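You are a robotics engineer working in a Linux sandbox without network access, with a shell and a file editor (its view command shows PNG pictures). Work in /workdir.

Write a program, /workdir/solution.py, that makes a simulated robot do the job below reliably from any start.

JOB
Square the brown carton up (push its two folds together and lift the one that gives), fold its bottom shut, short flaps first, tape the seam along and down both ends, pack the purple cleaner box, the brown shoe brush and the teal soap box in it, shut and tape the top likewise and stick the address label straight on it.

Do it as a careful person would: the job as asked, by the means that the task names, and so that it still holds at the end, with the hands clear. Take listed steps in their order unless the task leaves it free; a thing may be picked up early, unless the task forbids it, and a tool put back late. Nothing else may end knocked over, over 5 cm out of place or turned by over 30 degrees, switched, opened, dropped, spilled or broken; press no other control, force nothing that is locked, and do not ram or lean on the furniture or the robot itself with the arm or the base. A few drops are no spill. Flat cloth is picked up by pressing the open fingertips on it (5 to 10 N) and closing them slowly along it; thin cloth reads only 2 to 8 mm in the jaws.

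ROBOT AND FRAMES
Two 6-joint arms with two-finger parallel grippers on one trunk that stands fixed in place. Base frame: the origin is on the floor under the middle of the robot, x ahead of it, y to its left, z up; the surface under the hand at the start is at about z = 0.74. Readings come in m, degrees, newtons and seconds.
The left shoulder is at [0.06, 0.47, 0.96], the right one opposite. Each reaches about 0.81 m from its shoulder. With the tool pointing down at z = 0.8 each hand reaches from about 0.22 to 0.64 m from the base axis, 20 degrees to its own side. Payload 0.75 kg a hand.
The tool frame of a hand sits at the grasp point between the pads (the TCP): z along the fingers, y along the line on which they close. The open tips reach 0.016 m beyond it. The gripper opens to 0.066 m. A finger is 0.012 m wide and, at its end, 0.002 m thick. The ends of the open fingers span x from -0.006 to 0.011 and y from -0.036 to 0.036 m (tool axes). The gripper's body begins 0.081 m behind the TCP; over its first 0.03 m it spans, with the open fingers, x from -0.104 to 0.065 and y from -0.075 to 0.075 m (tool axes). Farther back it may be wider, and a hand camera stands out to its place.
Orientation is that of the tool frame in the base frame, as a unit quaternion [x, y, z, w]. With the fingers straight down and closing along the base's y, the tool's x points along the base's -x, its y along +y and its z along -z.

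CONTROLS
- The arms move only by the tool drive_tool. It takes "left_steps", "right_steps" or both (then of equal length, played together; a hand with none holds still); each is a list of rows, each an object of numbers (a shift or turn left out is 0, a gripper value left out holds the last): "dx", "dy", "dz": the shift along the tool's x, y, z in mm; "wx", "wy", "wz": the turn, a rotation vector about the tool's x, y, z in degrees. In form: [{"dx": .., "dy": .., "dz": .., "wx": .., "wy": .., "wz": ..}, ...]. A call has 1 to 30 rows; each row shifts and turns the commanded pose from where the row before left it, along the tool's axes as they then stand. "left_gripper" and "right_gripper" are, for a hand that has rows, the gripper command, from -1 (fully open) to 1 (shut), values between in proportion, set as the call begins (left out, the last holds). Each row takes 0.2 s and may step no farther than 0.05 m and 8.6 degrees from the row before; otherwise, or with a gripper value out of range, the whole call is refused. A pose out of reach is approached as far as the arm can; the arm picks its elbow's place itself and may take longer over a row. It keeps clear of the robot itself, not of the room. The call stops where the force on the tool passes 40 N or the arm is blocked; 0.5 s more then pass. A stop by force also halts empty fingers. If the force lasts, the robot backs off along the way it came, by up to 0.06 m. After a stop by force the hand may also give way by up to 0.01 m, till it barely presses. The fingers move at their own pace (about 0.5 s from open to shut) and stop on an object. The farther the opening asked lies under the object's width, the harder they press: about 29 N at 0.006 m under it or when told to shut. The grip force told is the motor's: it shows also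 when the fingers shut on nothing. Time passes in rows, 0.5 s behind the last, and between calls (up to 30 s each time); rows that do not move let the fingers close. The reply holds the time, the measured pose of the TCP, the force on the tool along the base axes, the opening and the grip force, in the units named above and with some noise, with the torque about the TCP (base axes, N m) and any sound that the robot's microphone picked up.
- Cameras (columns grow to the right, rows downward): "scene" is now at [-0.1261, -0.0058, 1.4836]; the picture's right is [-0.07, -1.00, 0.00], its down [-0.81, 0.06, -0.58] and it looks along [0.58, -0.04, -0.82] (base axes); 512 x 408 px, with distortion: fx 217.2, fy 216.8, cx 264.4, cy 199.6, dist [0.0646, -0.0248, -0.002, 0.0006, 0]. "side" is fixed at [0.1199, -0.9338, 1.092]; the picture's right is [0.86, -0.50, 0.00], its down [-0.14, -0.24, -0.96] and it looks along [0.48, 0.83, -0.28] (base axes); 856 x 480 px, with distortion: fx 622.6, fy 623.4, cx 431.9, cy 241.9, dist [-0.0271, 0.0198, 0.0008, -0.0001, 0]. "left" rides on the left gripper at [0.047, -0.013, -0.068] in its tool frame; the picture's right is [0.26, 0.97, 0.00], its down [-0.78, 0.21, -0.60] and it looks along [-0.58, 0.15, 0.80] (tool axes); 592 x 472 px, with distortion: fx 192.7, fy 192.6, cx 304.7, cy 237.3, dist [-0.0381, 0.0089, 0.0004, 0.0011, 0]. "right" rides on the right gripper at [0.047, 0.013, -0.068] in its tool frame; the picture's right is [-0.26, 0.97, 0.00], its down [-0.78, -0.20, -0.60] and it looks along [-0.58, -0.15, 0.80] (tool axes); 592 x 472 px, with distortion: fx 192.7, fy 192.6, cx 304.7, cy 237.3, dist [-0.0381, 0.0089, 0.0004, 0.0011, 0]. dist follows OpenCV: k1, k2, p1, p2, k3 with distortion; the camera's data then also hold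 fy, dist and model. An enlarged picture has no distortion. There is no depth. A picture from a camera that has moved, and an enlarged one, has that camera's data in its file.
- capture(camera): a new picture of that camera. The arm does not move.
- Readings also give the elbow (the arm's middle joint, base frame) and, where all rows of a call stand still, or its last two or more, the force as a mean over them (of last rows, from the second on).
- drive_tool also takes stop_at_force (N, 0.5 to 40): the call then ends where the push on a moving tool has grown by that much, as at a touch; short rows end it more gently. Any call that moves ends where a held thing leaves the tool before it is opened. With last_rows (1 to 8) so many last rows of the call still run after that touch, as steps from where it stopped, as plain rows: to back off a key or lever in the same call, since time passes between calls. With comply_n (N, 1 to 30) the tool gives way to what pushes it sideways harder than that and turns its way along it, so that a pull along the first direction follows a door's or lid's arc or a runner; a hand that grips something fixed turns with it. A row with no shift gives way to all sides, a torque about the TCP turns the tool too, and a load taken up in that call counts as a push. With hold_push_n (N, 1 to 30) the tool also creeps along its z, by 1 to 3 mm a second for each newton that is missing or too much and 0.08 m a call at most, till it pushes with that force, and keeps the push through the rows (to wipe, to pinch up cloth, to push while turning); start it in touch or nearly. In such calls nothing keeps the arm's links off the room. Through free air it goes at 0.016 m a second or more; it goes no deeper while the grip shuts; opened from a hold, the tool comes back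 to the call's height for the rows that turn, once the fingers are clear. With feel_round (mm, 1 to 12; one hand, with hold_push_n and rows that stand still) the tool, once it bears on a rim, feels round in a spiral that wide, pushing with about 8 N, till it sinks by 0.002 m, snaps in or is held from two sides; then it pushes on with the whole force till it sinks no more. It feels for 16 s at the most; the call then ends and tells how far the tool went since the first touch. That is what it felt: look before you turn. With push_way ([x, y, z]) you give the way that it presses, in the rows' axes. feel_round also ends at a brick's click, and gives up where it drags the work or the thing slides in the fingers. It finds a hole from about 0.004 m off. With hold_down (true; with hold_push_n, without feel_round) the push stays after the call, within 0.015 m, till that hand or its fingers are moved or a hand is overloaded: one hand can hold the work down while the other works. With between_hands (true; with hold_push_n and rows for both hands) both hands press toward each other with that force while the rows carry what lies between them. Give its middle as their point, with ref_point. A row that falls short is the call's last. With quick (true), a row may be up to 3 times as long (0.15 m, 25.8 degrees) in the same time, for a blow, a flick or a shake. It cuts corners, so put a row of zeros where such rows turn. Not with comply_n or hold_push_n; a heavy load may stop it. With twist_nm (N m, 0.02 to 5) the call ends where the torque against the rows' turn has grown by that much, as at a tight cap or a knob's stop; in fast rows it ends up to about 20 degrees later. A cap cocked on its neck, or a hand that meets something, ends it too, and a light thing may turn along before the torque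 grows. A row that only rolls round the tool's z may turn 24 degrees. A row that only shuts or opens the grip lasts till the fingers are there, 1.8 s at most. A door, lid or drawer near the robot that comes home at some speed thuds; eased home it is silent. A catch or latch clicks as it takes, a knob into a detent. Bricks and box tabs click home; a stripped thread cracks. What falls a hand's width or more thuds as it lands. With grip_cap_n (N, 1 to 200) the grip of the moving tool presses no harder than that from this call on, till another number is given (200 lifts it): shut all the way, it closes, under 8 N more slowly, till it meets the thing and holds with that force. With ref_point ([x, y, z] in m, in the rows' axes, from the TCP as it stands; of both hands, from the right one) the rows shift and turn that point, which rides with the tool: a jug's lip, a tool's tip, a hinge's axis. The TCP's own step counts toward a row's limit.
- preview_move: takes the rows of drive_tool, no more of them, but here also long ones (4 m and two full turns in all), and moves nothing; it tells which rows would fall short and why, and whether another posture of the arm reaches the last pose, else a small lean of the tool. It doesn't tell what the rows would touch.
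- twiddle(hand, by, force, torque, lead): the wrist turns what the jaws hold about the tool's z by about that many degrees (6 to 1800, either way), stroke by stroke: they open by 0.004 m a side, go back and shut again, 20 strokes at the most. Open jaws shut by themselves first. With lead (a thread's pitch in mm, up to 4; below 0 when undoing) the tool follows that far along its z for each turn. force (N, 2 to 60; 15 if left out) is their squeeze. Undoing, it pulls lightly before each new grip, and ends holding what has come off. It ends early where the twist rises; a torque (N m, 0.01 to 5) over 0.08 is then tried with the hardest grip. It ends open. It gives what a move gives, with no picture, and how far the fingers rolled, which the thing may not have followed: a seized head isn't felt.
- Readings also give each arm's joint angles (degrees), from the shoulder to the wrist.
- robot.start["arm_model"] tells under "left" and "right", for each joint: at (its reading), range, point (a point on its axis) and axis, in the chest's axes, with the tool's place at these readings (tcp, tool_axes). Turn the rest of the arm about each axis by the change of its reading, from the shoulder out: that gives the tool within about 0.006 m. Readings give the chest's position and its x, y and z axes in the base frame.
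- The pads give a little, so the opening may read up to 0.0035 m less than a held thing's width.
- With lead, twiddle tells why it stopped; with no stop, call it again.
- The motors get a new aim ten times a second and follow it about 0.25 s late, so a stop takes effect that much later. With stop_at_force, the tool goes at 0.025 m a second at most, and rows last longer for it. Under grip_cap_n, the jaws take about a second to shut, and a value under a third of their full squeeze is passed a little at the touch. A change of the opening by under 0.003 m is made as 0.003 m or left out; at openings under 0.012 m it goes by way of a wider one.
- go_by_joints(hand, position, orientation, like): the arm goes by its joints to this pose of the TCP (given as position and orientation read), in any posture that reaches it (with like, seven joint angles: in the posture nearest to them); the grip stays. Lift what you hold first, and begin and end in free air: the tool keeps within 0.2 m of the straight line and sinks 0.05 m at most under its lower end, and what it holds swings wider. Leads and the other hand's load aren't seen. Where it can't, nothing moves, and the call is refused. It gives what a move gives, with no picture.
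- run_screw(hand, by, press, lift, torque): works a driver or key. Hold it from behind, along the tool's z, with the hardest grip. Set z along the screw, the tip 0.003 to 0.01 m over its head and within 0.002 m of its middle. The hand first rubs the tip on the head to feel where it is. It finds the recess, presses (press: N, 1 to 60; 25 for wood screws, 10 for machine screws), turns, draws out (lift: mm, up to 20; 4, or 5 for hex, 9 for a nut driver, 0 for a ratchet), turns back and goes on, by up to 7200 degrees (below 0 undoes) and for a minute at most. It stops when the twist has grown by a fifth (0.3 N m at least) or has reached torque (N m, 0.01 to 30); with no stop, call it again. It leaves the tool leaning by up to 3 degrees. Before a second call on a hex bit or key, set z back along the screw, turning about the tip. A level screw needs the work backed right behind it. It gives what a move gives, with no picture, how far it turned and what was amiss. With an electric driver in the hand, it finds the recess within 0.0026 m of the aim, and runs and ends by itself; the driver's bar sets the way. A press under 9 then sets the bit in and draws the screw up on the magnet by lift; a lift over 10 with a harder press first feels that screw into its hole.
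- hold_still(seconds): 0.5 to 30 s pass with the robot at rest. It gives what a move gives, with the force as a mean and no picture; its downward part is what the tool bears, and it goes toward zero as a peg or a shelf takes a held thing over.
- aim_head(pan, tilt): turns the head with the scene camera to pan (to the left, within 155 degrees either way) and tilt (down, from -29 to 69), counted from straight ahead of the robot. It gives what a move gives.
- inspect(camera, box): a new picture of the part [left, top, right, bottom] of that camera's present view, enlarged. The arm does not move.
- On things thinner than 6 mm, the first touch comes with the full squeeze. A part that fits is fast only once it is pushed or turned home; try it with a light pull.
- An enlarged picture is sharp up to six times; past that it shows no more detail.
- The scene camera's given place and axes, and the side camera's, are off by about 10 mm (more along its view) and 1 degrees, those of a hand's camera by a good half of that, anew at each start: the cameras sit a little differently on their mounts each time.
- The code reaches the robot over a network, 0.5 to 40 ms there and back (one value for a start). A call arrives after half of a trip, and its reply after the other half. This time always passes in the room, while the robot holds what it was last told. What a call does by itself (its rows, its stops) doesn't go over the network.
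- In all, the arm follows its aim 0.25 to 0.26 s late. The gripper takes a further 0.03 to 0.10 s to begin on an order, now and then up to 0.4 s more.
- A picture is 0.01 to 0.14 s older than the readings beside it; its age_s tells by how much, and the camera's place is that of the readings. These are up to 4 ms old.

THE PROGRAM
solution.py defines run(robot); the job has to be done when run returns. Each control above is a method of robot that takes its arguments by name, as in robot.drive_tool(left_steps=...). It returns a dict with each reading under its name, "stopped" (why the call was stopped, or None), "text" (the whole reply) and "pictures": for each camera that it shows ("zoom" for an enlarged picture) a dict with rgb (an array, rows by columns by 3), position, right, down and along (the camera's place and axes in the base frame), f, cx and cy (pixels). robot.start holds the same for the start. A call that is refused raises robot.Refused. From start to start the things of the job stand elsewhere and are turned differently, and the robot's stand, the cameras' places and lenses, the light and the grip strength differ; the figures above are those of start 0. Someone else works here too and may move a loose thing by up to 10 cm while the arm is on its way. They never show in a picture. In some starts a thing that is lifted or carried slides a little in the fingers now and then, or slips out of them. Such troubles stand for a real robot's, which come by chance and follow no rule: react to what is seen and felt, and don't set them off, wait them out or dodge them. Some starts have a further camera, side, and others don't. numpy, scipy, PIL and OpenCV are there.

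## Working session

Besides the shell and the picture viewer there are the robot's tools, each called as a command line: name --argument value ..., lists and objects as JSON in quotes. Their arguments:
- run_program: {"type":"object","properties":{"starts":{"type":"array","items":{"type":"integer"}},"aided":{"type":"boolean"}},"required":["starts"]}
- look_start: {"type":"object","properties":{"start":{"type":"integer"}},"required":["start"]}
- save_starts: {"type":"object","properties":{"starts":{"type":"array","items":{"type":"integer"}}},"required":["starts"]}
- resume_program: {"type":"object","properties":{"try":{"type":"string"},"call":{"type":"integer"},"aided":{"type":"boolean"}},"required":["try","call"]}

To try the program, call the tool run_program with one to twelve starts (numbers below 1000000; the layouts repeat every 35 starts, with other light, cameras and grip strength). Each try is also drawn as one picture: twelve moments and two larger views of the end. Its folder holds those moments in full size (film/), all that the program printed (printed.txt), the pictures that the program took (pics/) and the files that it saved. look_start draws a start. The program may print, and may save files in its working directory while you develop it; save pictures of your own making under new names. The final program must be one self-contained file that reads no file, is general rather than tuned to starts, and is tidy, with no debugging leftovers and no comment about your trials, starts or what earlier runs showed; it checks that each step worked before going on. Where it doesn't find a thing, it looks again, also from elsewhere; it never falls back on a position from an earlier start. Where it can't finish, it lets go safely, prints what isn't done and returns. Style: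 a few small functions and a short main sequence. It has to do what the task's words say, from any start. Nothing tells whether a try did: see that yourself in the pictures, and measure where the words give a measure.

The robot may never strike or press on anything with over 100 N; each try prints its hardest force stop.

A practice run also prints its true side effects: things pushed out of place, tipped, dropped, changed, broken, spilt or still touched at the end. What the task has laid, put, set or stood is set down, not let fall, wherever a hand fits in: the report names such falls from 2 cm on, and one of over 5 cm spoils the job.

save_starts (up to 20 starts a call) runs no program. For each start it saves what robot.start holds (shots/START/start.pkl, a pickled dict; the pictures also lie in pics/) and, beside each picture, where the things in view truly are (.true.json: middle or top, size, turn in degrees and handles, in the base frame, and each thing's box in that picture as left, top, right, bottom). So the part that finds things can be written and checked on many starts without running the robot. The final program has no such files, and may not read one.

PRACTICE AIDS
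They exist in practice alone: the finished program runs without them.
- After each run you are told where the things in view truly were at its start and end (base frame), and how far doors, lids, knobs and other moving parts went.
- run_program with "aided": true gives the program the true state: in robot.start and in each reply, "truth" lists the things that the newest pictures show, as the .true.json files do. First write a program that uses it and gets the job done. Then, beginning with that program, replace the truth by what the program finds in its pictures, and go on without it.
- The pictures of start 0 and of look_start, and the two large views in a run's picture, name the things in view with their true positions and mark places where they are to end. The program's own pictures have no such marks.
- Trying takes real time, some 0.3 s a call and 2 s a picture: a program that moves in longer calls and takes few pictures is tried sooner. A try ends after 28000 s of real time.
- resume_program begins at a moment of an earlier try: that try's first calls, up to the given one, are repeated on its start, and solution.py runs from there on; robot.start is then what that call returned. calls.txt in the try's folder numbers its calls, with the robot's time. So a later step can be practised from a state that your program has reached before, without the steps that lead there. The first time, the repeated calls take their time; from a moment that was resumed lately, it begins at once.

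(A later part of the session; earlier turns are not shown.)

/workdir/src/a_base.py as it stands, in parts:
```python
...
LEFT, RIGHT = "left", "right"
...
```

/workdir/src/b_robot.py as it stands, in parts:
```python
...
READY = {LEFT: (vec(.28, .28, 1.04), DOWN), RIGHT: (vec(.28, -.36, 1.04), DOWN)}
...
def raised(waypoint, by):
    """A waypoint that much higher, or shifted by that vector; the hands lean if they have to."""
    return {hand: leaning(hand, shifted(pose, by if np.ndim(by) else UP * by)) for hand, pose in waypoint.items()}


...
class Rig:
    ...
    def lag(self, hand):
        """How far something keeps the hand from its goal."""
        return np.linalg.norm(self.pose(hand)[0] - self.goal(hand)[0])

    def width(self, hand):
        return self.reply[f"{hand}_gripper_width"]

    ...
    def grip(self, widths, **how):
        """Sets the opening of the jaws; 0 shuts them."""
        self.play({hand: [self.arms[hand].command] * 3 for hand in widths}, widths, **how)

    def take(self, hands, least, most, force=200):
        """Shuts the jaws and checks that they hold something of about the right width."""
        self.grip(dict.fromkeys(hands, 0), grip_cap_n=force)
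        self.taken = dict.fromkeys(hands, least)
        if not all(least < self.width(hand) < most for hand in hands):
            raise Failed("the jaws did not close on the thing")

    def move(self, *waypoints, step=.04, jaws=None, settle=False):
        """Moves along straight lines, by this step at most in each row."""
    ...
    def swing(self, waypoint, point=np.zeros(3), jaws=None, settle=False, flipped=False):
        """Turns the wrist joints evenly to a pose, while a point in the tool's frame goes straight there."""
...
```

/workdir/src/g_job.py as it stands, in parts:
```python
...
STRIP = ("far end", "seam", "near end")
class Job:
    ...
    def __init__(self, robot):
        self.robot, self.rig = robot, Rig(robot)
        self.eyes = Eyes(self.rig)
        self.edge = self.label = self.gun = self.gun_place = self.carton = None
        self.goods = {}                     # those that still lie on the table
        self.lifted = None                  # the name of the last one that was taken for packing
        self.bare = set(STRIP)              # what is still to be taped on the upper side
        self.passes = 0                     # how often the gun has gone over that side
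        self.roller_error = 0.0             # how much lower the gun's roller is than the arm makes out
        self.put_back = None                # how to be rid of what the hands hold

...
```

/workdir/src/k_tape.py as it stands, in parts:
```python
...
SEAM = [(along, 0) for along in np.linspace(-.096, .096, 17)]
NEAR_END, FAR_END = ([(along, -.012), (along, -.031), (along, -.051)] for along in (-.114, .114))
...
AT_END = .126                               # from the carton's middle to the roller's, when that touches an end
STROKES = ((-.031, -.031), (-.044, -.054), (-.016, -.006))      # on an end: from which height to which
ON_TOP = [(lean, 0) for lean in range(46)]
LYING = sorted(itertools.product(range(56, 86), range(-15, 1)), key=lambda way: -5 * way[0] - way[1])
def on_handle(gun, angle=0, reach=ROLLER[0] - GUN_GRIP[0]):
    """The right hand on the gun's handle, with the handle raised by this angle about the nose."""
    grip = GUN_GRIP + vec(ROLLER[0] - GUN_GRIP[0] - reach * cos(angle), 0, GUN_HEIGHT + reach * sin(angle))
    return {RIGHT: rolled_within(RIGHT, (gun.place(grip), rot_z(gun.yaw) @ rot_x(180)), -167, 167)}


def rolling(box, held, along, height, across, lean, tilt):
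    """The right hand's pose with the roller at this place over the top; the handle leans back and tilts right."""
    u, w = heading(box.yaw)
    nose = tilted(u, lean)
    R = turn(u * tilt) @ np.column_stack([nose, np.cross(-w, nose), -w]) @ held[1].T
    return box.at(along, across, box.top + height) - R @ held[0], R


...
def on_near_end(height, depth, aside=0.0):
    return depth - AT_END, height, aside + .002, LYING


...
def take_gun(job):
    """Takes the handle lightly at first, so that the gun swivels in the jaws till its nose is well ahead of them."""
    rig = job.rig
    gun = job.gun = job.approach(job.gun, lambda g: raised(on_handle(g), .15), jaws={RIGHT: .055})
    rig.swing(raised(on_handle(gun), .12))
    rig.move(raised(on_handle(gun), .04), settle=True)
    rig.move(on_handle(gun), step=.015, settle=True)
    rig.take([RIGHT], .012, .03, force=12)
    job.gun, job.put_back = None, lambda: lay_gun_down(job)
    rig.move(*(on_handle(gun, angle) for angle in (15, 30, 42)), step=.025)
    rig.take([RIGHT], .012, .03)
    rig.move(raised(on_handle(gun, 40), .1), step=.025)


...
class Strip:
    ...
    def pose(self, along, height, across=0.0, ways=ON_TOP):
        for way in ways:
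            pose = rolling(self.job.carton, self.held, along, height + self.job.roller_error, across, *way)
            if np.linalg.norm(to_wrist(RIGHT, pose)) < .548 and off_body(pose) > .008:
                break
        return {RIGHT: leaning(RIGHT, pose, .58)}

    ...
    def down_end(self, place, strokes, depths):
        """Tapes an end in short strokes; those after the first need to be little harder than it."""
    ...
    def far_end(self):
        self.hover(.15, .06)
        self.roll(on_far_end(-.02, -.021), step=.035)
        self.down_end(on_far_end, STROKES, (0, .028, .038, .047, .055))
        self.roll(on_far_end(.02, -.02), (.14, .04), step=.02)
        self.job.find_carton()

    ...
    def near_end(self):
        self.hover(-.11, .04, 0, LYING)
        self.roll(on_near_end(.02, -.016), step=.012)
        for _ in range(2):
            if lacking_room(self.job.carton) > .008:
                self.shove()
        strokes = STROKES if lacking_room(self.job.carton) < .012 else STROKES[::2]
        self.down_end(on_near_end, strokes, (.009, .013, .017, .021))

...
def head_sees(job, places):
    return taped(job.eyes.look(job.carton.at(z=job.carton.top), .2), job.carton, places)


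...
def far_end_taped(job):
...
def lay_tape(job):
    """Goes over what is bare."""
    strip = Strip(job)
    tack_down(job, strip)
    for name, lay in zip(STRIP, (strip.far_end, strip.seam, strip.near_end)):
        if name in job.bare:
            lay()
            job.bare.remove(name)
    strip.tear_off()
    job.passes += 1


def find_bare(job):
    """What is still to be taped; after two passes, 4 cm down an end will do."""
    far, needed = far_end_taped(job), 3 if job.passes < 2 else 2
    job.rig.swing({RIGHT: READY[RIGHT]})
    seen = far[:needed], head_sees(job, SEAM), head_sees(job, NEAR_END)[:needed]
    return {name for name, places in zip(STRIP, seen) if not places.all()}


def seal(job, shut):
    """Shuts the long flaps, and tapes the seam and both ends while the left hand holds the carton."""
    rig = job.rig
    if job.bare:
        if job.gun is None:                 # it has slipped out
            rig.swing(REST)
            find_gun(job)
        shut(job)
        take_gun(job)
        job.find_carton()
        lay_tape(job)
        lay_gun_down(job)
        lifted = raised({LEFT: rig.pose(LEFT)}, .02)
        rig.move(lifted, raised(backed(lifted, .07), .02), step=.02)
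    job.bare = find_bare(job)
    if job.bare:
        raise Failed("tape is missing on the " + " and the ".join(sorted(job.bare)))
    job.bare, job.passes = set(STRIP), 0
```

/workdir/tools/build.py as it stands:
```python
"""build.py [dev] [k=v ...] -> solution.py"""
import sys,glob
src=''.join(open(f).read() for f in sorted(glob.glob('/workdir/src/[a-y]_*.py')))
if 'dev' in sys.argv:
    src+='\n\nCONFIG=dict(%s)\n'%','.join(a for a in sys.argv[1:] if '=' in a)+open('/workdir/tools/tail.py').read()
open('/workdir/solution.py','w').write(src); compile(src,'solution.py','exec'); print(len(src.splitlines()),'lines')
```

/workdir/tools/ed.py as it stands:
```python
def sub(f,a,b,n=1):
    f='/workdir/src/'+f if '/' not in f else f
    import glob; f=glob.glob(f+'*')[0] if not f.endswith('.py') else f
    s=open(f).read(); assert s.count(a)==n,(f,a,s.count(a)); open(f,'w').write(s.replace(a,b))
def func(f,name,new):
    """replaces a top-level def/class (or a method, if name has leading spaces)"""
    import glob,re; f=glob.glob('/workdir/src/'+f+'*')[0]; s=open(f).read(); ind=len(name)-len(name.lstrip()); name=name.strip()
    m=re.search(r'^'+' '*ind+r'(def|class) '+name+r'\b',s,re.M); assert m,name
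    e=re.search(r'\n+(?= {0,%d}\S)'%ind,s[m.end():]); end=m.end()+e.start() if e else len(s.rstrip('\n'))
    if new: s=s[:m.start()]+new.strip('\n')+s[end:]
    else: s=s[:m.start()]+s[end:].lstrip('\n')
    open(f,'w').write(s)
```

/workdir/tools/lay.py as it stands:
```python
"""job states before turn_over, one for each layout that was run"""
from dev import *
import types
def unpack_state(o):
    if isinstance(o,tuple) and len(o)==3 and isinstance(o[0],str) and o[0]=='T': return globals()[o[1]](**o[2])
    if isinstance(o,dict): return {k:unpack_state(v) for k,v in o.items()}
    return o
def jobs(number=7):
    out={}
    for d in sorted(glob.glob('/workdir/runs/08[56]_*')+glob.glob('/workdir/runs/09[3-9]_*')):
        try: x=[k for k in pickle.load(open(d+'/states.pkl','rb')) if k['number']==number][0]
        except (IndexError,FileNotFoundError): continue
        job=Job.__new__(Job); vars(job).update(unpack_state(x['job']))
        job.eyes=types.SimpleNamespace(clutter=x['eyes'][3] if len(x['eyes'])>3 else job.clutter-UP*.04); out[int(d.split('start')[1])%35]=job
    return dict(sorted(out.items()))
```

```bash
cd /workdir/tools; cat > /tmp/e1.py <<'E'
from ed import *
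sub('k_','''    return depth - AT_END, height, aside + .002, LYING''','''    """Likewise; here the roller drifts to the left, the more the lower it is."""
    return depth - AT_END, height, aside + .002 + .17 * min(height, 0), LYING''')
sub('k_','''    rig.take([RIGHT], .012, .03, force=12)
    job.gun, job.put_back''','''    rig.grip({RIGHT: 0}, grip_cap_n=12)
    if rig.width(RIGHT) > .03:              # the fingertips drag on the table
        rig.move(raised(on_handle(gun), rig.lag(RIGHT) + .003))
        rig.take([RIGHT], .012, .03, force=18)
    job.gun, job.put_back''')
sub('k_','''    rig.move(*(on_handle(gun, angle) for angle in (15, 30, 42)), step=.025)
    rig.take([RIGHT], .012, .03)
''','''    rig.move(*(on_handle(gun, angle) for angle in (15, 30, 42)), step=.025)
    rig.take([RIGHT], .012, .03)
''')
sub('k_','''    rig.grip({RIGHT: 0}, grip_cap_n=12)
    if rig.width(RIGHT) > .03:              # the fingertips drag on the table
        rig.move(raised(on_handle(gun), rig.lag(RIGHT) + .003))
        rig.take([RIGHT], .012, .03, force=18)
''','''    try:
        rig.take([RIGHT], .012, .03, force=12)
    except Failed:                          # the fingertips may drag on the table
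        rig.move(raised(on_handle(gun), rig.lag(RIGHT) + .003))
        rig.take([RIGHT], .012, .03, force=18)
''')
sub('k_','''        for way in ways:
            pose = rolling(self.job.carton, self.held, along, height + self.job.roller_error, across, *way)
''','''        height += self.job.roller_error if ways is ON_TOP else min(self.job.roller_error, 0)
        for way in ways:
            pose = rolling(self.job.carton, self.held, along, height, across, *way)
''')
sub('k_','''self.down_end(on_far_end, STROKES, (0''','''self.down_end(on_far_end, STROKES + self.job.bare["far end"], (0''')
sub('k_','''self.down_end(on_near_end, strokes, (.009''','''self.down_end(on_near_end, strokes + self.job.bare["near end"], (.009''')
sub('k_','''STROKES = ((-.031, -.031), (-.044, -.054), (-.016, -.006))      # on an end: from which height to which''',
'''STROKES = np.array([(-.031, -.031), (-.044, -.054), (-.016, -.008)])    # on an end: from which height to which''')
sub('k_','''            job.bare.remove(name)''','''            del job.bare[name]''')
func('k_','find_bare','''def find_bare(job):
    """What is still to be taped, and how much higher to aim there; after two passes, 4 cm down an end will do."""
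    far, needed = far_end_taped(job), 3 if job.passes < 2 else 2
    job.rig.swing({RIGHT: READY[RIGHT]})
    seen = far[:needed], head_sees(job, SEAM), head_sees(job, NEAR_END)[:needed]
    return {name: .007 * (int(places[-1]) - int(places[0])) for name, places in zip(STRIP, seen) if not places.all()}
''')
sub('k_','''job.bare, job.passes = set(STRIP), 0''','''job.bare, job.passes = dict.fromkeys(STRIP, 0), 0''')
sub('g_','''        self.bare = set(STRIP)              # what is still to be taped on the upper side''','''        self.bare = dict.fromkeys(STRIP, 0)     # what is still to be taped on the upper side, and how much higher''')
E
PYTHONPATH=.:$PYTHONPATH python /tmp/e1.py; grep -n 'bare' ../src/*.py tail.py build.py lay.py | grep -v '^../src/k_' | cut -c1-160; python build.py dev; python lint.py; cat ../src/j_fold.py
```

```text
../src/g_job.py:17:        self.bare = dict.fromkeys(STRIP, 0)     # what is still to be taped on the upper side, and how much higher
../src/g_job.py:53:    """Points over those parts of the left side of the table that are not bare."""
tail.py:107:    log(f'     bare pic{spy.pics if not hand else "cap%d"%spy.hp}',{id(SEAM):'seam',id(NEAR_END):'near',id(FAR_END):'far'}.get(id(places),'tack'),''
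tail.py:157:        job=Job.__new__(Job); job.robot=spy; job.rig=Rig(spy); job.put_back=job.lifted=None; job.bare=set(STRIP); job.passes=0; job.roller_error=0.;
2228 lines
unused ['run']
undefined []


# ------------------------------------------------------------------ folding, turning and opening the flaps

SHORT, LONG = {LEFT: "near", RIGHT: "far"}, {LEFT: "left", RIGHT: "right"}


def cradle(box, flap, angle, radius, off, tilt):
    """The upper of two open fingers on a flap; the lower one is outside the wall."""
    point, inward = box.on_flap(flap, angle, radius, off)
    x = np.cross(UP, inward)
    R = frame(tilted(inward, tilt), -x * np.sign(x[0]))
    return by_tip(point - (inward * cos(tilt) + UP * sin(tilt)) * OPEN / 2, R)


def outward(box, waypoint, by, flaps=LONG):
    """A waypoint with each hand shifted away from its flap's side of the carton."""
    return {hand: shifted(pose, -box.on_flap(flaps[hand], 0, 0, 0)[1] * by) for hand, pose in waypoint.items()}


def creasing(box, angle):
    radius, off, tilt = (np.interp(angle, (0, 60, 90, 120, 152), values) for values in (
        (.052, .045, .042, .045, .054), (.005, .005, .001, -.003, -.014), (40, 37, 35, 31, 27)))
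    return both(lambda hand: cradle(box, SHORT[hand], angle, radius, off, tilt))


def crease_bottom(job):
    """Folds both short flaps far into the carton at once, so that they stay shut and it does not tip."""
    rig = job.rig
    rig.move(outward(job.carton, rig.poses(), .05, SHORT), jaws=dict.fromkeys(SIDE, OPEN))
    box = job.approach(job.carton, lambda b: raised(outward(b, creasing(b, -15), .025, SHORT), .06))
    rig.move(creasing(box, -15), settle=True)
    rig.move(*(creasing(box, angle) for angle in np.linspace(0, 152, 9)), step=.015)
    jammed = max(map(rig.lag, SIDE)) > .03
    rig.wait(9)
    out = creasing(box, 90)
    rig.move(creasing(box, 130), creasing(box, 100), raised(out, .03), raised(outward(box, out, .04, SHORT), .14),
             step=.03)
    job.find_carton(replace(box, near=95, far=95))
    if jammed:
        raise Failed("the short flaps did not fold in")


def on_long_flaps(box):
    """Both hands pinching the upright long flaps from above."""
    u = heading(box.yaw)[0]
    return {LEFT: by_tip(box.at(-.05, .077, box.middle + .096), frame(tilted(u, 32), -u)),
            RIGHT: by_tip(box.at(.05, -.077, box.middle + .096), frame(-UP, u))}


def turn_to_work(job):
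    """Carries the carton to the work spot and turns its seam to where the gun can follow it."""
    rig, spot = job.rig, work_spot(job, legs=True)
    if job.find_carton().is_at(spot, .015, 7):
        return
    box = job.approach(job.carton, lambda b: raised(on_long_flaps(b), .06), jaws=dict.fromkeys(SIDE, .04), settle=True)
    rig.move(on_long_flaps(box), step=.02, settle=True)
    rig.take(SIDE, .001, .014)
    job.put_back = lambda: rig.move(raised(rig.poses(), -.015), step=.006)
    rig.move(*(raised(on_long_flaps(box.toward(spot, part)), .018) for part in np.linspace(0, 1, 8)), step=.025,
             settle=True)
    rig.move(raised(on_long_flaps(spot), .001), step=.006)
    job.put_back = None
    rig.grip(dict.fromkeys(SIDE, .04))
    rig.move(raised(on_long_flaps(spot), .06), step=.025)
    if not job.find_carton(box.toward(spot, 1)).is_at(spot, .025, 10):
        raise Failed("the carton is not at the work spot")


def folding(box, angle, hands=SIDE, radius=None):
    """The hands on the long flaps; at 90 and beyond they hold them shut."""
    radius = radius or np.interp(angle, (20, 60, 90), (.058, .05, .044))
    off = np.interp(angle, (90, 100), (.005, -.012))
    return {hand: cradle(box, LONG[hand], min(angle, 90), radius, off, np.interp(angle, (0, 70), (45, 38)))
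            for hand in hands}


def hold_down(job):
    """The left hand keeps its flap shut, and the carton from sliding. The joints' friction may stop it on the way."""
    box = job.carton
    for _ in range(3):
        with suppress(Stopped):
            return job.rig.move(pushing(folding(box, 91, [LEFT], .034), -UP * (17 if box.legs else 13)), step=.006)
    raise Failed("the left hand is held up")


def hold_shut(job, box):
    """Presses both long flaps shut; then the left hand makes room for the gun, and the right one leaves."""
    rig, job.carton = job.rig, box
    rig.move(folding(box, 75), folding(box, 90), step=.01)
    with suppress(Stopped):
        rig.move(folding(box, 100), step=.01)
    if max(np.linalg.norm(rig.pose(hand)[0] - folding(box, 100)[hand][0]) for hand in SIDE) > .026:
        raise Failed("the long flaps do not shut")
    rig.wait(5)
    hold_down(job)
    rig.move(folding(box, 70, [RIGHT]), folding(box, 30, [RIGHT], .09), backed(folding(box, 30, [RIGHT], .09), .06))
    job.find_carton(replace(box, near=90, far=90, left=90, right=50))


def shut_long_flaps(job):
    """Folds the long flaps over short ones that stay down by themselves."""
    rig = job.rig
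    rig.move(outward(job.carton, rig.poses(), .05), jaws=dict.fromkeys(SIDE, OPEN))
    box = job.approach(job.carton, lambda b: folding(b, -30, radius=.15))
    rig.move(folding(box, -18), settle=True)
    rig.move(*(folding(box, angle) for angle in (5, 20, 40, 60)), step=.013)
    hold_shut(job, box)


def spit(box, height, angle, half):
    """Both open hands end-on against the long walls, with the carton turned over by this angle."""
    w = heading(box.yaw)[1]
    middle = box.at(z=TABLE + height) - turn(-w * angle) @ UP * .016

    def pose(hand):
        x = turn(-w * (angle + 15 * SIDE[hand])) @ UP
        lean = 11 * x[2]
        return by_tip(middle + SIDE[hand] * w * half, frame(-SIDE[hand] * w * cos(lean) - x * sin(lean), x))

    return both(pose)


def squeezing(box, height, angle):
    w, touching = heading(box.yaw)[1], spit(box, height, angle, .079)
    return both(lambda hand: pushing(touching, -SIDE[hand] * w * 15)[hand])


def turn_over(job):
    """Squeezes the carton between the hands and rolls it onto its taped bottom."""
    if not job.carton.legs:
        return
    rig, spot, height = job.rig, work_spot(job, legs=False), job.carton.middle - TABLE
    box = job.approach(job.carton, lambda b: spit(b, height + .1, 0, .115), jaws=dict.fromkeys(SIDE, OPEN))
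    rig.move(spit(box, height, 0, .1), settle=True)
    rig.move(squeezing(box, height, 0), step=.006)
    box = work_spot(job, legs=True)         # it may have crept up to the label
    rig.move(squeezing(box, height + .012, 0), step=.012)
    angles = np.linspace(0, 180, 13)
    heights = np.interp(angles, (0, 25, 110, 145, 180), (.145, .195, .195, .16, .09))
    rig.move(*(squeezing(box.toward(spot, min(1, angle / 70)), height, angle)
               for angle, height in zip(angles, heights)), step=.02)
    job.carton = spot
    with suppress(Stopped):
        rig.move(squeezing(spot, .072, 180), step=.015)
        rig.move(squeezing(spot, .056, 180), step=.004)
    rig.move(spit(spot, .056, 180, .092), spit(spot, .13, 180, .098), spit(spot, .2, 180, .12), step=.025)
    job.find_carton(spot)


def spreading(box, angle):
    def pose(hand):
        point, inward = box.on_flap(LONG[hand], angle, .05, np.interp(angle, (-50, 0), (-.006, -.036)))
        return by_tip(point - SIDE[hand] * heading(box.yaw)[0] * .02, frame(tilted(inward, 20), inward))

    return both(pose)


def open_top(job):
    """Bends both long top flaps outward, to let the hand in."""
    rig = job.rig
    box = job.approach(job.carton, lambda b: raised(spreading(b, 0), .07), jaws=dict.fromkeys(SIDE, 0))
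    rig.move(spreading(box, 0), settle=True)
    rig.move(*(spreading(box, angle) for angle in np.linspace(0, -95, 8)), step=.018)
    rig.wait(3)
    rig.move(spreading(box, -60), raised(spreading(box, -50), .12))
    rig.swing({RIGHT: (vec(.3, box.y - .3, 1.0), DOWN)})
    box = job.find_carton(replace(box, left=-45, right=-45))
    if max(box.left, box.right) > -25:
        raise Failed("the long flaps did not stay open")


def on_short_flaps(box, angle):
    """The shut fingers on the short top flaps, each hand leaning to its own side."""
    w, off = heading(box.yaw)[1], np.interp(angle, (60, 115), (.005, -.002))

    def pose(hand, tilt, off):
        point, inward = box.on_flap(SHORT[hand], angle, .052, off)
        x = SIDE[hand] * w
        return leaning(hand, by_tip(point, frame(tilted(inward, tilt) * cos(20) - x * sin(20), x)))

    return {LEFT: pose(LEFT, np.interp(angle, (0, 90), (35, 28)), off),
            RIGHT: pose(RIGHT, 0, off + np.interp(angle, (0, 60), (.008, 0)))}


def crease_top(job):
    rig = job.rig
    box = job.approach(job.carton, lambda b: raised(outward(b, on_short_flaps(b, -15), .02, SHORT), .06),
                       jaws=dict.fromkeys(SIDE, 0))
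    rig.move(on_short_flaps(box, -15), settle=True)
    rig.move(*(on_short_flaps(box, angle) for angle in np.linspace(0, 115, 7)), step=.015)
    rig.wait(6)
    rig.move(on_short_flaps(box, 90), raised(on_short_flaps(box, 80), .06), step=.03)
    box = job.find_carton(replace(box, near=68, far=68))
    if min(box.near, box.far) < 35:
        raise Failed("the short flaps did not fold in")


def wedge(box):
    """The open right hand holding both short top flaps down: one with its far tip, one with its near finger."""
    u, w = heading(box.yaw)
    R = turn(u * 8) @ frame(tilted(u, 28), w)
    pose = by_tip(box.at(.055, -.025, box.middle + .044) - R[:, 1] * np.sign(R[:, 1] @ u) * OPEN / 2, R)
    return {RIGHT: rolled_within(RIGHT, pose, -163, 0)}


def shut_top(job):
    """Folds the left long flap over the short ones while they are held down, then the right one."""
    rig, box = job.rig, job.find_carton()
    if box.left > 0:
        return shut_long_flaps(job)
    rig.move(outward(box, outward(box, raised(rig.poses(), .02), .04), .02, SHORT))
    rig.swing(folding(box, -55, [LEFT], .17), jaws={LEFT: OPEN})
    box = job.approach(box, lambda b: raised(wedge(b), .07), jaws={RIGHT: OPEN})
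    rig.move(folding(box, -72, [LEFT], .11) | raised(wedge(box), .04), settle=True)
    rig.move(raised(wedge(box), -.006), step=.008)
    rig.move(*(folding(box, angle, [LEFT]) for angle in (-60, -40, -20, 0, 20, 40, 55)), step=.016)
    rig.move(*(outward(box, backed(wedge(box), back), out) for back, out in ((.06, .01), (.13, .05))), step=.025)
    rig.swing(folding(box, -45, [RIGHT], .17))
    rig.move(folding(box, -72, [RIGHT], .11))
    rig.move(*(folding(box, angle, [RIGHT]) for angle in (-60, -40, -20, 0, 20, 40, 55)), step=.02)
    hold_shut(job, box)
```

```bash
cd /workdir/tools; sed -i 's/job.bare=set(STRIP)/job.bare=dict.fromkeys(STRIP,0)/' tail.py; python build.py dev; head -c 0 ../solution.py; grep -n '^CONFIG' ../solution.py; cp -r ../src ../src_bak_102
```

```text
2228 lines
2060:CONFIG=dict()
```

run_program --starts '[2116,2119,2122,2129,2100,2101,2102,2104,2108,2111,2113,2117]'

```text
start 2116: the program ran to its end; ended at 947 s after 646 calls; force stops 0; side effects: none; picture: runs/102_start2116/film.png
truly, at the start (base frame, m): brown carton middle [0.438, -0.195, 0.742], turned -90.0 degrees; purple cleaner box middle [0.305, 0.001, 0.761], turned 100.0 degrees; brown carton inside top [0.398, -0.195, 0.818], turned -90.0 degrees; brown shoe brush middle [0.417, 0.127, 0.756], turned 122.0 degrees; teal soap box middle [0.398, 0.007, 0.754], turned 82.0 degrees; address label middle [0.536, 0.03, 0.815], turned -90.0 degrees; brown carton back bottom flap middle [0.354, -0.345, 0.751], turned to 0.0 degrees (shut 90.0, open 0.0); brown carton back wall middle [0.438, -0.345, 0.751], turned to 178.0 degrees (shut 90.0, open 0.0); brown carton front bottom flap middle [0.354, -0.195, 0.742], turned to 0.0 degrees (shut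 90.0, open 0.0); brown carton left bottom flap middle [0.358, -0.16, 0.748], turned to 0.0 degrees (shut 90.0, open 0.0); label feeder middle [0.574, 0.03, 0.777], turned -90.0 degrees; brown carton back top flap middle [0.522, -0.345, 0.751], turned to 0.0 degrees (shut 90.0, open 0.0); brown carton left wall middle [0.438, -0.16, 0.748], turned to 2.0 degrees (shut 90.0, open 0.0); brown carton front top flap middle [0.522, -0.195, 0.742], turned to 0.0 degrees (shut 90.0, open 0.0); brown carton left top flap middle [0.518, -0.16, 0.748], turned to 0.0 degrees (shut 90.0, open 0.0); folded teal t-shirt middle [0.428, 0.363, 0.771], turned -89.0 degrees
truly, at the end (base frame, m): brown carton middle [0.457, -0.196, 0.787], turned -161.0 degrees; purple cleaner box middle [0.446, -0.169, 0.768], turned -160.0 degrees; brown carton inside top [0.432, -0.124, 0.748], turned -161.0 degrees; brown shoe brush middle [0.382, -0.126, 0.764], turned -161.0 degrees; teal soap box middle [0.488, -0.088, 0.761], turned -161.0 degrees; address label middle [0.536, 0.03, 0.815], turned -90.0 degrees; brown carton right top flap middle [0.361, -0.147, 0.829], turned to 89.7 degrees (shut 90.0, open 0.0); folded teal t-shirt middle [0.428, 0.363, 0.771], turned -89.0 degrees; brown carton right wall middle [0.325, -0.16, 0.788], turned to 88.9 degrees (shut 90.0, open 0.0); brown carton front top flap middle [0.444, -0.16, 0.833], turned to 89.5 degrees (shut 90.0, open 0.0); folded teal t-shirt middle [0.431, 0.367, 0.75], turned -91.0 degrees; brown carton back top flap middle [0.417, -0.088, 0.833], turned to 89.9 degrees (shut 90.0, open 0.0); brown carton right bottom flap middle [0.361, -0.147, 0.746], turned to 89.7 degrees (shut 90.0, open 0.0); red tape gun middle [0.442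, -0.566, 0.769], turned 9.0 degrees; brown carton front bottom flap middle [0.444, -0.16, 0.742], turned to 89.9 degrees (shut 90.0, open 0.0); brown carton left top flap middle [0.5, -0.101, 0.829], turned to 89.7 degrees (shut 90.0, open 0.0)
truly, parts that move: brown carton back bottom flap turns from 90 (shut) to 0 (open) degrees: 0 at the start, -1.6 to 90.5 on the way, 89.9 at the end; brown carton back wall turns from 90 (shut) to 0 (open) degrees: 178 at the start, 45 to 178 on the way, 91.1 at the end; brown carton front bottom flap turns from 90 (shut) to 0 (open) degrees: 0 at the start, -1.4 to 90.5 on the way, 89.9 at the end; brown carton left bottom flap turns from 90 (shut) to 0 (open) degrees: 0 at the start, -7.1 to 158.6 on the way, 89.7 at the end; brown carton back top flap turns from 90 (shut) to 0 (open) degrees: 0 at the start, -85.3 to 90.3 on the way, 89.9 at the end; brown carton left wall turns from 90 (shut) to 0 (open) degrees: 2 at the start, 2 to 135 on the way, 88.9 at the end; brown carton front top flap turns from 90 (shut) to 0 (open) degrees: 0 at the start, -89.6 to 90.3 on the way, 89.5 at the end; brown carton left top flap turns from 90 (shut) to 0 (open) degrees: 0 at the start, 0 to 120.2 on the way, 89.7 at the end
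seal_top: the right arm does not reach
seal_top: the right arm does not reach
Not done: shut and tape the top; take the label; stick it on; press it down

start 2119: the program ran to its end; ended at 965 s after 670 calls; force stops 0; side effects: none; picture: runs/102_start2119/film.png
truly, at the start (base frame, m): brown carton middle [0.438, -0.195, 0.742], turned -90.0 degrees; purple cleaner box middle [0.38, 0.034, 0.761], turned 180.0 degrees; brown carton inside top [0.398, -0.195, 0.818], turned -90.0 degrees; brown shoe brush middle [0.417, -0.042, 0.756], turned 171.0 degrees; teal soap box middle [0.437, 0.128, 0.754], turned -14.0 degrees; address label middle [0.536, 0.03, 0.815], turned -90.0 degrees; brown carton front bottom flap middle [0.354, -0.195, 0.742], turned to 0.0 degrees (shut 90.0, open 0.0); brown carton left bottom flap middle [0.358, -0.16, 0.748], turned to 0.0 degrees (shut 90.0, open 0.0); brown carton back bottom flap middle [0.354, -0.345, 0.751], turned to 0.0 degrees (shut 90.0, open 0.0); brown carton left wall middle [0.438, -0.16, 0.748], turned to 2.0 degrees (shut 90.0, open 0.0); brown carton back wall middle [0.438, -0.345, 0.751], turned to 178.0 degrees (shut 90.0, open 0.0); label feeder middle [0.574, 0.03, 0.777], turned -90.0 degrees; brown carton left top flap middle [0.518, -0.16, 0.748], turned to 0.0 degrees (shut 90.0, open 0.0); brown carton front top flap middle [0.522, -0.195, 0.742], turned to 0.0 degrees (shut 90.0, open 0.0); brown carton back top flap middle [0.522, -0.345, 0.751], turned to 0.0 degrees (shut 90.0, open 0.0); folded teal t-shirt middle [0.428, 0.363, 0.771], turned -89.0 degrees
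truly, at the end (base frame, m): brown carton middle [0.418, -0.164, 0.787], turned 162.0 degrees; purple cleaner box middle [0.423, -0.138, 0.768], turned 163.0 degrees; brown carton inside top [0.441, -0.091, 0.748], turned 162.0 degrees; brown shoe brush middle [0.397, -0.06, 0.764], turned 159.0 degrees; teal soap box middle [0.501, -0.096, 0.761], turned -20.0 degrees; address label middle [0.428, -0.124, 0.836], turned -106.0 degrees; folded teal t-shirt middle [0.428, 0.363, 0.771], turned -89.0 degrees; folded teal t-shirt middle [0.431, 0.367, 0.75], turned -91.0 degrees; brown carton front top flap middle [0.429, -0.128, 0.833], turned to 89.8 degrees (shut 90.0, open 0.0); brown carton right top flap middle [0.37, -0.068, 0.829], turned to 89.8 degrees (shut 90.0, open 0.0); red tape gun middle [0.449, -0.574, 0.769], turned 9.0 degrees; brown carton left top flap middle [0.51, -0.114, 0.829], turned to 89.8 degrees (shut 90.0, open 0.0); brown carton right wall middle [0.333, -0.057, 0.787], turned to 89.1 degrees (shut 90.0, open 0.0); brown carton front bottom flap middle [0.429, -0.128, 0.742], turned to 90.0 degrees (shut 90.0, open 0.0); brown carton back top flap middle [0.451, -0.054, 0.833], turned to 90.1 degrees (shut 90.0, open 0.0); brown carton right bottom flap middle [0.37, -0.068, 0.745], turned to 89.7 degrees (shut 90.0, open 0.0)
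truly, parts that move: brown carton front bottom flap turns from 90 (shut) to 0 (open) degrees: 0 at the start, -0.9 to 90.7 on the way, 90 at the end; brown carton left bottom flap turns from 90 (shut) to 0 (open) degrees: 0 at the start, -10.6 to 159.1 on the way, 89.7 at the end; brown carton back bottom flap turns from 90 (shut) to 0 (open) degrees: 0 at the start, -1.3 to 90.6 on the way, 90 at the end; brown carton left wall turns from 90 (shut) to 0 (open) degrees: 2 at the start, 2 to 135 on the way, 89.1 at the end; brown carton back wall turns from 90 (shut) to 0 (open) degrees: 178 at the start, 45 to 178 on the way, 90.9 at the end; brown carton left top flap turns from 90 (shut) to 0 (open) degrees: 0 at the start, 0 to 120.2 on the way, 89.8 at the end; brown carton front top flap turns from 90 (shut) to 0 (open) degrees: 0 at the start, -90.8 to 90.3 on the way, 89.8 at the end; brown carton back top flap turns from 90 (shut) to 0 (open) degrees: 0 at the start, -87.3 to 90.3 on the way, 90.1 at the end
seal_bottom: stopped in row 5 (right hand): the held thing left the tool; the commanded po

start 2122: the program ran to its end; ended at 1135 s after 769 calls; force stops 1, the hardest at 49 N; side effects: none; picture: runs/102_start2122/film.png
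truly, at the start (base frame, m): brown carton middle [0.418, -0.253, 0.742], turned -94.0 degrees; purple cleaner box middle [0.32, -0.041, 0.761], turned -96.0 degrees; brown carton inside top [0.379, -0.251, 0.818], turned -94.0 degrees; brown shoe brush middle [0.452, -0.056, 0.756], turned -54.0 degrees; teal soap box middle [0.448, 0.081, 0.754], turned 78.0 degrees; address label middle [0.545, 0.013, 0.815], turned -89.0 degrees; brown carton back wall middle [0.408, -0.403, 0.751], turned to 178.0 degrees (shut 90.0, open 0.0); brown carton back bottom flap middle [0.325, -0.397, 0.751], turned to 0.0 degrees (shut 90.0, open 0.0); brown carton back top flap middle [0.492, -0.409, 0.751], turned to 0.0 degrees (shut 90.0, open 0.0); brown carton front bottom flap middle [0.335, -0.248, 0.742], turned to 0.0 degrees (shut 90.0, open 0.0); brown carton left wall middle [0.421, -0.218, 0.748], turned to 2.0 degrees (shut 90.0, open 0.0); brown carton left bottom flap middle [0.341, -0.213, 0.748], turned to 0.0 degrees (shut 90.0, open 0.0); brown carton front top flap middle [0.502, -0.259, 0.742], turned to 0.0 degrees (shut 90.0, open 0.0); brown carton left top flap middle [0.5, -0.224, 0.748], turned to 0.0 degrees (shut 90.0, open 0.0); red tape gun middle [0.526, -0.633, 0.769], turned 5.0 degrees; folded teal t-shirt middle [0.428, 0.313, 0.771], turned -89.0 degrees
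truly, at the end (base frame, m): brown carton middle [0.406, -0.186, 0.787], turned 175.0 degrees; purple cleaner box middle [0.411, -0.156, 0.768], turned -3.0 degrees; brown carton inside top [0.413, -0.11, 0.748], turned 175.0 degrees; brown shoe brush middle [0.365, -0.085, 0.764], turned -4.0 degrees; teal soap box middle [0.471, -0.097, 0.761], turned 175.0 degrees; address label middle [0.411, -0.146, 0.835], turned -94.0 degrees; folded teal t-shirt middle [0.428, 0.313, 0.771], turned -89.0 degrees; folded teal t-shirt middle [0.431, 0.317, 0.75], turned -91.0 degrees; brown carton front top flap middle [0.409, -0.148, 0.833], turned to 89.8 degrees (shut 90.0, open 0.0); brown carton right top flap middle [0.339, -0.102, 0.829], turned to 89.7 degrees (shut 90.0, open 0.0); brown carton right wall middle [0.301, -0.099, 0.787], turned to 89.4 degrees (shut 90.0, open 0.0); brown carton back top flap middle [0.415, -0.071, 0.833], turned to 89.7 degrees (shut 90.0, open 0.0); brown carton left top flap middle [0.486, -0.117, 0.829], turned to 89.7 degrees (shut 90.0, open 0.0); brown carton front bottom flap middle [0.409, -0.148, 0.742], turned to 90.0 degrees (shut 90.0, open 0.0); brown carton right bottom flap middle [0.339, -0.102, 0.745], turned to 89.7 degrees (shut 90.0, open 0.0); brown carton back wall middle [0.419, -0.033, 0.787], turned to 90.6 degrees (shut 90.0, open 0.0)
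truly, parts that move: brown carton back wall turns from 90 (shut) to 0 (open) degrees: 178 at the start, 45 to 178 on the way, 90.6 at the end; brown carton back bottom flap turns from 90 (shut) to 0 (open) degrees: 0 at the start, -1.8 to 91.3 on the way, 90 at the end; brown carton back top flap turns from 90 (shut) to 0 (open) degrees: 0 at the start, -91.3 to 90.3 on the way, 89.7 at the end; brown carton front bottom flap turns from 90 (shut) to 0 (open) degrees: 0 at the start, -1 to 91 on the way, 90 at the end; brown carton left wall turns from 90 (shut) to 0 (open) degrees: 2 at the start, 2 to 135 on the way, 89.4 at the end; brown carton left bottom flap turns from 90 (shut) to 0 (open) degrees: 0 at the start, -10.5 to 158.5 on the way, 89.7 at the end; brown carton front top flap turns from 90 (shut) to 0 (open) degrees: 0 at the start, -92.9 to 90.3 on the way, 89.8 at the end; brown carton left top flap turns from 90 (shut) to 0 (open) degrees: 0 at the start, 0 to 120.5 on the way, 89.7 at the end
park: stopped in row 1 (left hand): the force on the tool passed its limit at 49 N (the re
seal_bottom: tape is missing on the near end and the seam

start 2129: the program ran to its end; ended at 201 s after 149 calls; force stops 2, the hardest at 40 N; side effects: none; picture: runs/102_start2129/film.png
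truly, at the start (base frame, m): purple cleaner box middle [0.362, -0.054, 0.761], turned -115.0 degrees; brown carton inside top [0.474, -0.161, 0.818], turned -94.0 degrees; brown shoe brush middle [0.6, 0.13, 0.756], turned 1.0 degrees; teal soap box middle [0.448, 0.076, 0.754], turned -83.0 degrees; address label middle [0.567, 0.031, 0.815], turned -89.0 degrees; brown carton back bottom flap middle [0.419, -0.307, 0.751], turned to 0.0 degrees (shut 90.0, open 0.0); brown carton front bottom flap middle [0.429, -0.157, 0.742], turned to 0.0 degrees (shut 90.0, open 0.0); brown carton left bottom flap middle [0.436, -0.123, 0.748], turned to 0.0 degrees (shut 90.0, open 0.0); brown carton right bottom flap middle [0.42, -0.342, 0.744], turned to -0.0 degrees (shut 90.0, open 0.0); brown carton back wall middle [0.502, -0.313, 0.751], turned to 178.0 degrees (shut 90.0, open 0.0); brown carton left wall middle [0.516, -0.128, 0.748], turned to 2.0 degrees (shut 90.0, open 0.0); brown carton right wall middle [0.5, -0.348, 0.744], turned to 2.0 degrees (shut 90.0, open 0.0); label feeder middle [0.605, 0.032, 0.777], turned -89.0 degrees; brown carton back top flap middle [0.586, -0.319, 0.751], turned to 0.0 degrees (shut 90.0, open 0.0); folded teal t-shirt middle [0.478, 0.363, 0.771], turned -89.0 degrees; brown carton front top flap middle [0.597, -0.169, 0.742], turned to 0.0 degrees (shut 90.0, open 0.0)
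truly, at the end (base frame, m): brown carton middle [0.413, -0.1, 0.742], turned -106.0 degrees; purple cleaner box middle [0.417, 0.53, 0.761], turned 0.0 degrees; brown carton inside top [0.375, -0.089, 0.818], turned -106.0 degrees; brown shoe brush middle [0.401, 0.62, 0.756], turned 1.0 degrees; teal soap box middle [0.555, 0.551, 0.754], turned -89.0 degrees; address label middle [0.567, 0.032, 0.815], turned -89.0 degrees; brown carton right bottom flap middle [0.286, -0.257, 0.744], turned to 0.1 degrees (shut 90.0, open 0.0); brown carton right wall middle [0.363, -0.278, 0.744], turned to 2.0 degrees (shut 90.0, open 0.0); brown carton back bottom flap middle [0.292, -0.222, 0.751], turned to 0.0 degrees (shut 90.0, open 0.0); brown carton back wall middle [0.372, -0.244, 0.751], turned to 178.0 degrees (shut 90.0, open 0.0); folded teal t-shirt middle [0.478, 0.363, 0.771], turned -89.0 degrees; brown carton back top flap middle [0.453, -0.267, 0.751], turned to -0.4 degrees (shut 90.0, open 0.0); folded teal t-shirt middle [0.481, 0.367, 0.75], turned -91.0 degrees; red tape gun middle [0.484, -0.498, 0.769], turned 14.0 degrees; brown carton front bottom flap middle [0.332, -0.077, 0.742], turned to 0.1 degrees (shut 90.0, open 0.0); brown carton front top flap middle [0.494, -0.123, 0.742], turned to -0.0 degrees (shut 90.0, open 0.0)
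truly, parts that move: brown carton back bottom flap turns from 90 (shut) to 0 (open) degrees: 0 at the start, 0 to 0 on the way, 0 at the end; brown carton front bottom flap turns from 90 (shut) to 0 (open) degrees: 0 at the start, 0 to 0.1 on the way, 0.1 at the end; brown carton left bottom flap turns from 90 (shut) to 0 (open) degrees: 0 at the start, 0 to 0 on the way, 0 at the end; brown carton right bottom flap turns from 90 (shut) to 0 (open) degrees: -0 at the start, -0 to 0.1 on the way, 0.1 at the end; brown carton back wall turns from 90 (shut) to 0 (open) degrees: 178 at the start, 178 to 178 on the way, 178 at the end; brown carton left wall turns from 90 (shut) to 0 (open) degrees: 2 at the start, 2 to 2 on the way, 2 at the end; brown carton right wall turns from 90 (shut) to 0 (open) degrees: 2 at the start, 2 to 2 on the way, 2 at the end; brown carton back top flap turns from 90 (shut) to 0 (open) degrees: 0 at the start, -0.4 to 0 on the way, -0.4 at the end
square_up: stopped in row 8 (right hand): the force on the tool passed its limit at 40 N (
square_up: stopped in row 8 (right hand): the force on the tool passed its limit at 40 N (
Not done: square the carton up; stand it on its top flaps; fold the short bottom flaps; tu

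start 2100: the program ran to its end; ended at 502 s after 394 calls; force stops 0; side effects: none; picture: runs/102_start2100/film.png
truly, at the start (base frame, m): purple cleaner box middle [0.281, -0.059, 0.761], turned -85.0 degrees; brown carton inside top [0.478, -0.213, 0.818], turned -77.0 degrees; brown shoe brush middle [0.365, 0.099, 0.756], turned -15.0 degrees; teal soap box middle [0.4, -0.028, 0.754], turned -51.0 degrees; address label middle [0.6, 0.016, 0.815], turned -89.0 degrees; brown carton left bottom flap middle [0.431, -0.188, 0.748], turned to 0.0 degrees (shut 90.0, open 0.0); brown carton front bottom flap middle [0.435, -0.223, 0.742], turned to 0.0 degrees (shut 90.0, open 0.0); brown carton back bottom flap middle [0.469, -0.369, 0.751], turned to 0.0 degrees (shut 90.0, open 0.0); brown carton left wall middle [0.509, -0.17, 0.748], turned to 2.0 degrees (shut 90.0, open 0.0); brown carton right bottom flap middle [0.481, -0.403, 0.744], turned to -0.0 degrees (shut 90.0, open 0.0); brown carton back wall middle [0.551, -0.35, 0.751], turned to 178.0 degrees (shut 90.0, open 0.0); brown carton right wall middle [0.559, -0.385, 0.744], turned to 2.0 degrees (shut 90.0, open 0.0); brown carton left top flap middle [0.587, -0.152, 0.748], turned to 0.0 degrees (shut 90.0, open 0.0); brown carton front top flap middle [0.598, -0.185, 0.742], turned to 0.0 degrees (shut 90.0, open 0.0); brown carton back top flap middle [0.632, -0.331, 0.751], turned to 0.0 degrees (shut 90.0, open 0.0); brown carton right top flap middle [0.636, -0.366, 0.744], turned to -0.0 degrees (shut 90.0, open 0.0)
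truly, at the end (base frame, m): brown carton middle [0.331, -0.153, 0.861], turned -20.0 degrees; purple cleaner box middle [0.401, 0.536, 0.761], turned 1.0 degrees; brown carton inside top [0.357, -0.081, 0.901], turned -20.0 degrees; brown shoe brush middle [0.56, 0.539, 0.756], turned 1.0 degrees; teal soap box middle [0.277, 0.588, 0.754], turned -90.0 degrees; address label middle [0.6, 0.016, 0.815], turned -89.0 degrees; brown carton front bottom flap middle [0.344, -0.117, 0.907], turned to 90.1 degrees (shut 90.0, open 0.0); folded teal t-shirt middle [0.428, 0.363, 0.771], turned -89.0 degrees; brown carton right bottom flap middle [0.428, -0.106, 0.895], turned to 101.7 degrees (shut 90.0, open 0.0); red tape gun middle [0.426, -0.519, 0.767], turned 142.0 degrees; brown carton left bottom flap middle [0.288, -0.057, 0.898], turned to 97.3 degrees (shut 90.0, open 0.0); folded teal t-shirt middle [0.431, 0.367, 0.75], turned -91.0 degrees; brown carton front top flap middle [0.331, -0.153, 0.778], turned to -0.5 degrees (shut 90.0, open 0.0); brown carton right wall middle [0.463, -0.119, 0.861], turned to 89.0 degrees (shut 90.0, open 0.0); brown carton back bottom flap middle [0.372, -0.045, 0.907], turned to 90.9 degrees (shut 90.0, open 0.0); brown carton back wall middle [0.385, -0.009, 0.861], turned to 91.0 degrees (shut 90.0, open 0.0)
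truly, parts that move: brown carton left bottom flap turns from 90 (shut) to 0 (open) degrees: 0 at the start, -8.9 to 158.5 on the way, 97.3 at the end; brown carton front bottom flap turns from 90 (shut) to 0 (open) degrees: 0 at the start, -1.4 to 90.6 on the way, 90.1 at the end; brown carton back bottom flap turns from 90 (shut) to 0 (open) degrees: 0 at the start, -1.5 to 90.9 on the way, 90.9 at the end; brown carton left wall turns from 90 (shut) to 0 (open) degrees: 2 at the start, 2 to 135 on the way, 89 at the end; brown carton right bottom flap turns from 90 (shut) to 0 (open) degrees: -0 at the start, -12.2 to 158.4 on the way, 101.7 at the end; brown carton back wall turns from 90 (shut) to 0 (open) degrees: 178 at the start, 45 to 178 on the way, 91 at the end; brown carton right wall turns from 90 (shut) to 0 (open) degrees: 2 at the start, 2 to 135 on the way, 89 at the end; brown carton left top flap turns from 90 (shut) to 0 (open) degrees: 0 at the start, 0 to 0 on the way, -0 at the end
park: the jaws did not close on the thing
seal_bottom: stopped in row 15 (right hand): the held thing left the tool; the commanded p
seal_bottom: tape is missing on the near end
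Not done: shut and tape the bottom; turn it over; open the top; pack the cleaner box; pack

start 2101: the program ran to its end; ended at 934 s after 647 calls; force stops 1, the hardest at 55 N; side effects: none; picture: runs/102_start2101/film.png
truly, at the start (base frame, m): brown carton middle [0.447, -0.051, 0.742], turned -87.0 degrees; purple cleaner box middle [0.304, 0.179, 0.761], turned -91.0 degrees; brown carton inside top [0.408, -0.053, 0.818], turned -87.0 degrees; brown shoe brush middle [0.367, 0.182, 0.756], turned -89.0 degrees; teal soap box middle [0.458, 0.2, 0.754], turned -96.0 degrees; address label middle [0.563, 0.175, 0.815], turned -77.0 degrees; brown carton left bottom flap middle [0.366, -0.02, 0.748], turned to 0.0 degrees (shut 90.0, open 0.0); brown carton front bottom flap middle [0.364, -0.055, 0.742], turned to 0.0 degrees (shut 90.0, open 0.0); brown carton left wall middle [0.445, -0.016, 0.748], turned to 2.0 degrees (shut 90.0, open 0.0); brown carton back bottom flap middle [0.372, -0.205, 0.751], turned to 0.0 degrees (shut 90.0, open 0.0); brown carton back wall middle [0.456, -0.201, 0.751], turned to 178.0 degrees (shut 90.0, open 0.0); label feeder middle [0.6, 0.183, 0.777], turned -77.0 degrees; brown carton left top flap middle [0.525, -0.011, 0.748], turned to 0.0 degrees (shut 90.0, open 0.0); brown carton front top flap middle [0.531, -0.046, 0.742], turned to 0.0 degrees (shut 90.0, open 0.0); brown carton back top flap middle [0.539, -0.196, 0.751], turned to 0.0 degrees (shut 90.0, open 0.0); folded teal t-shirt middle [0.428, 0.513, 0.771], turned -89.0 degrees
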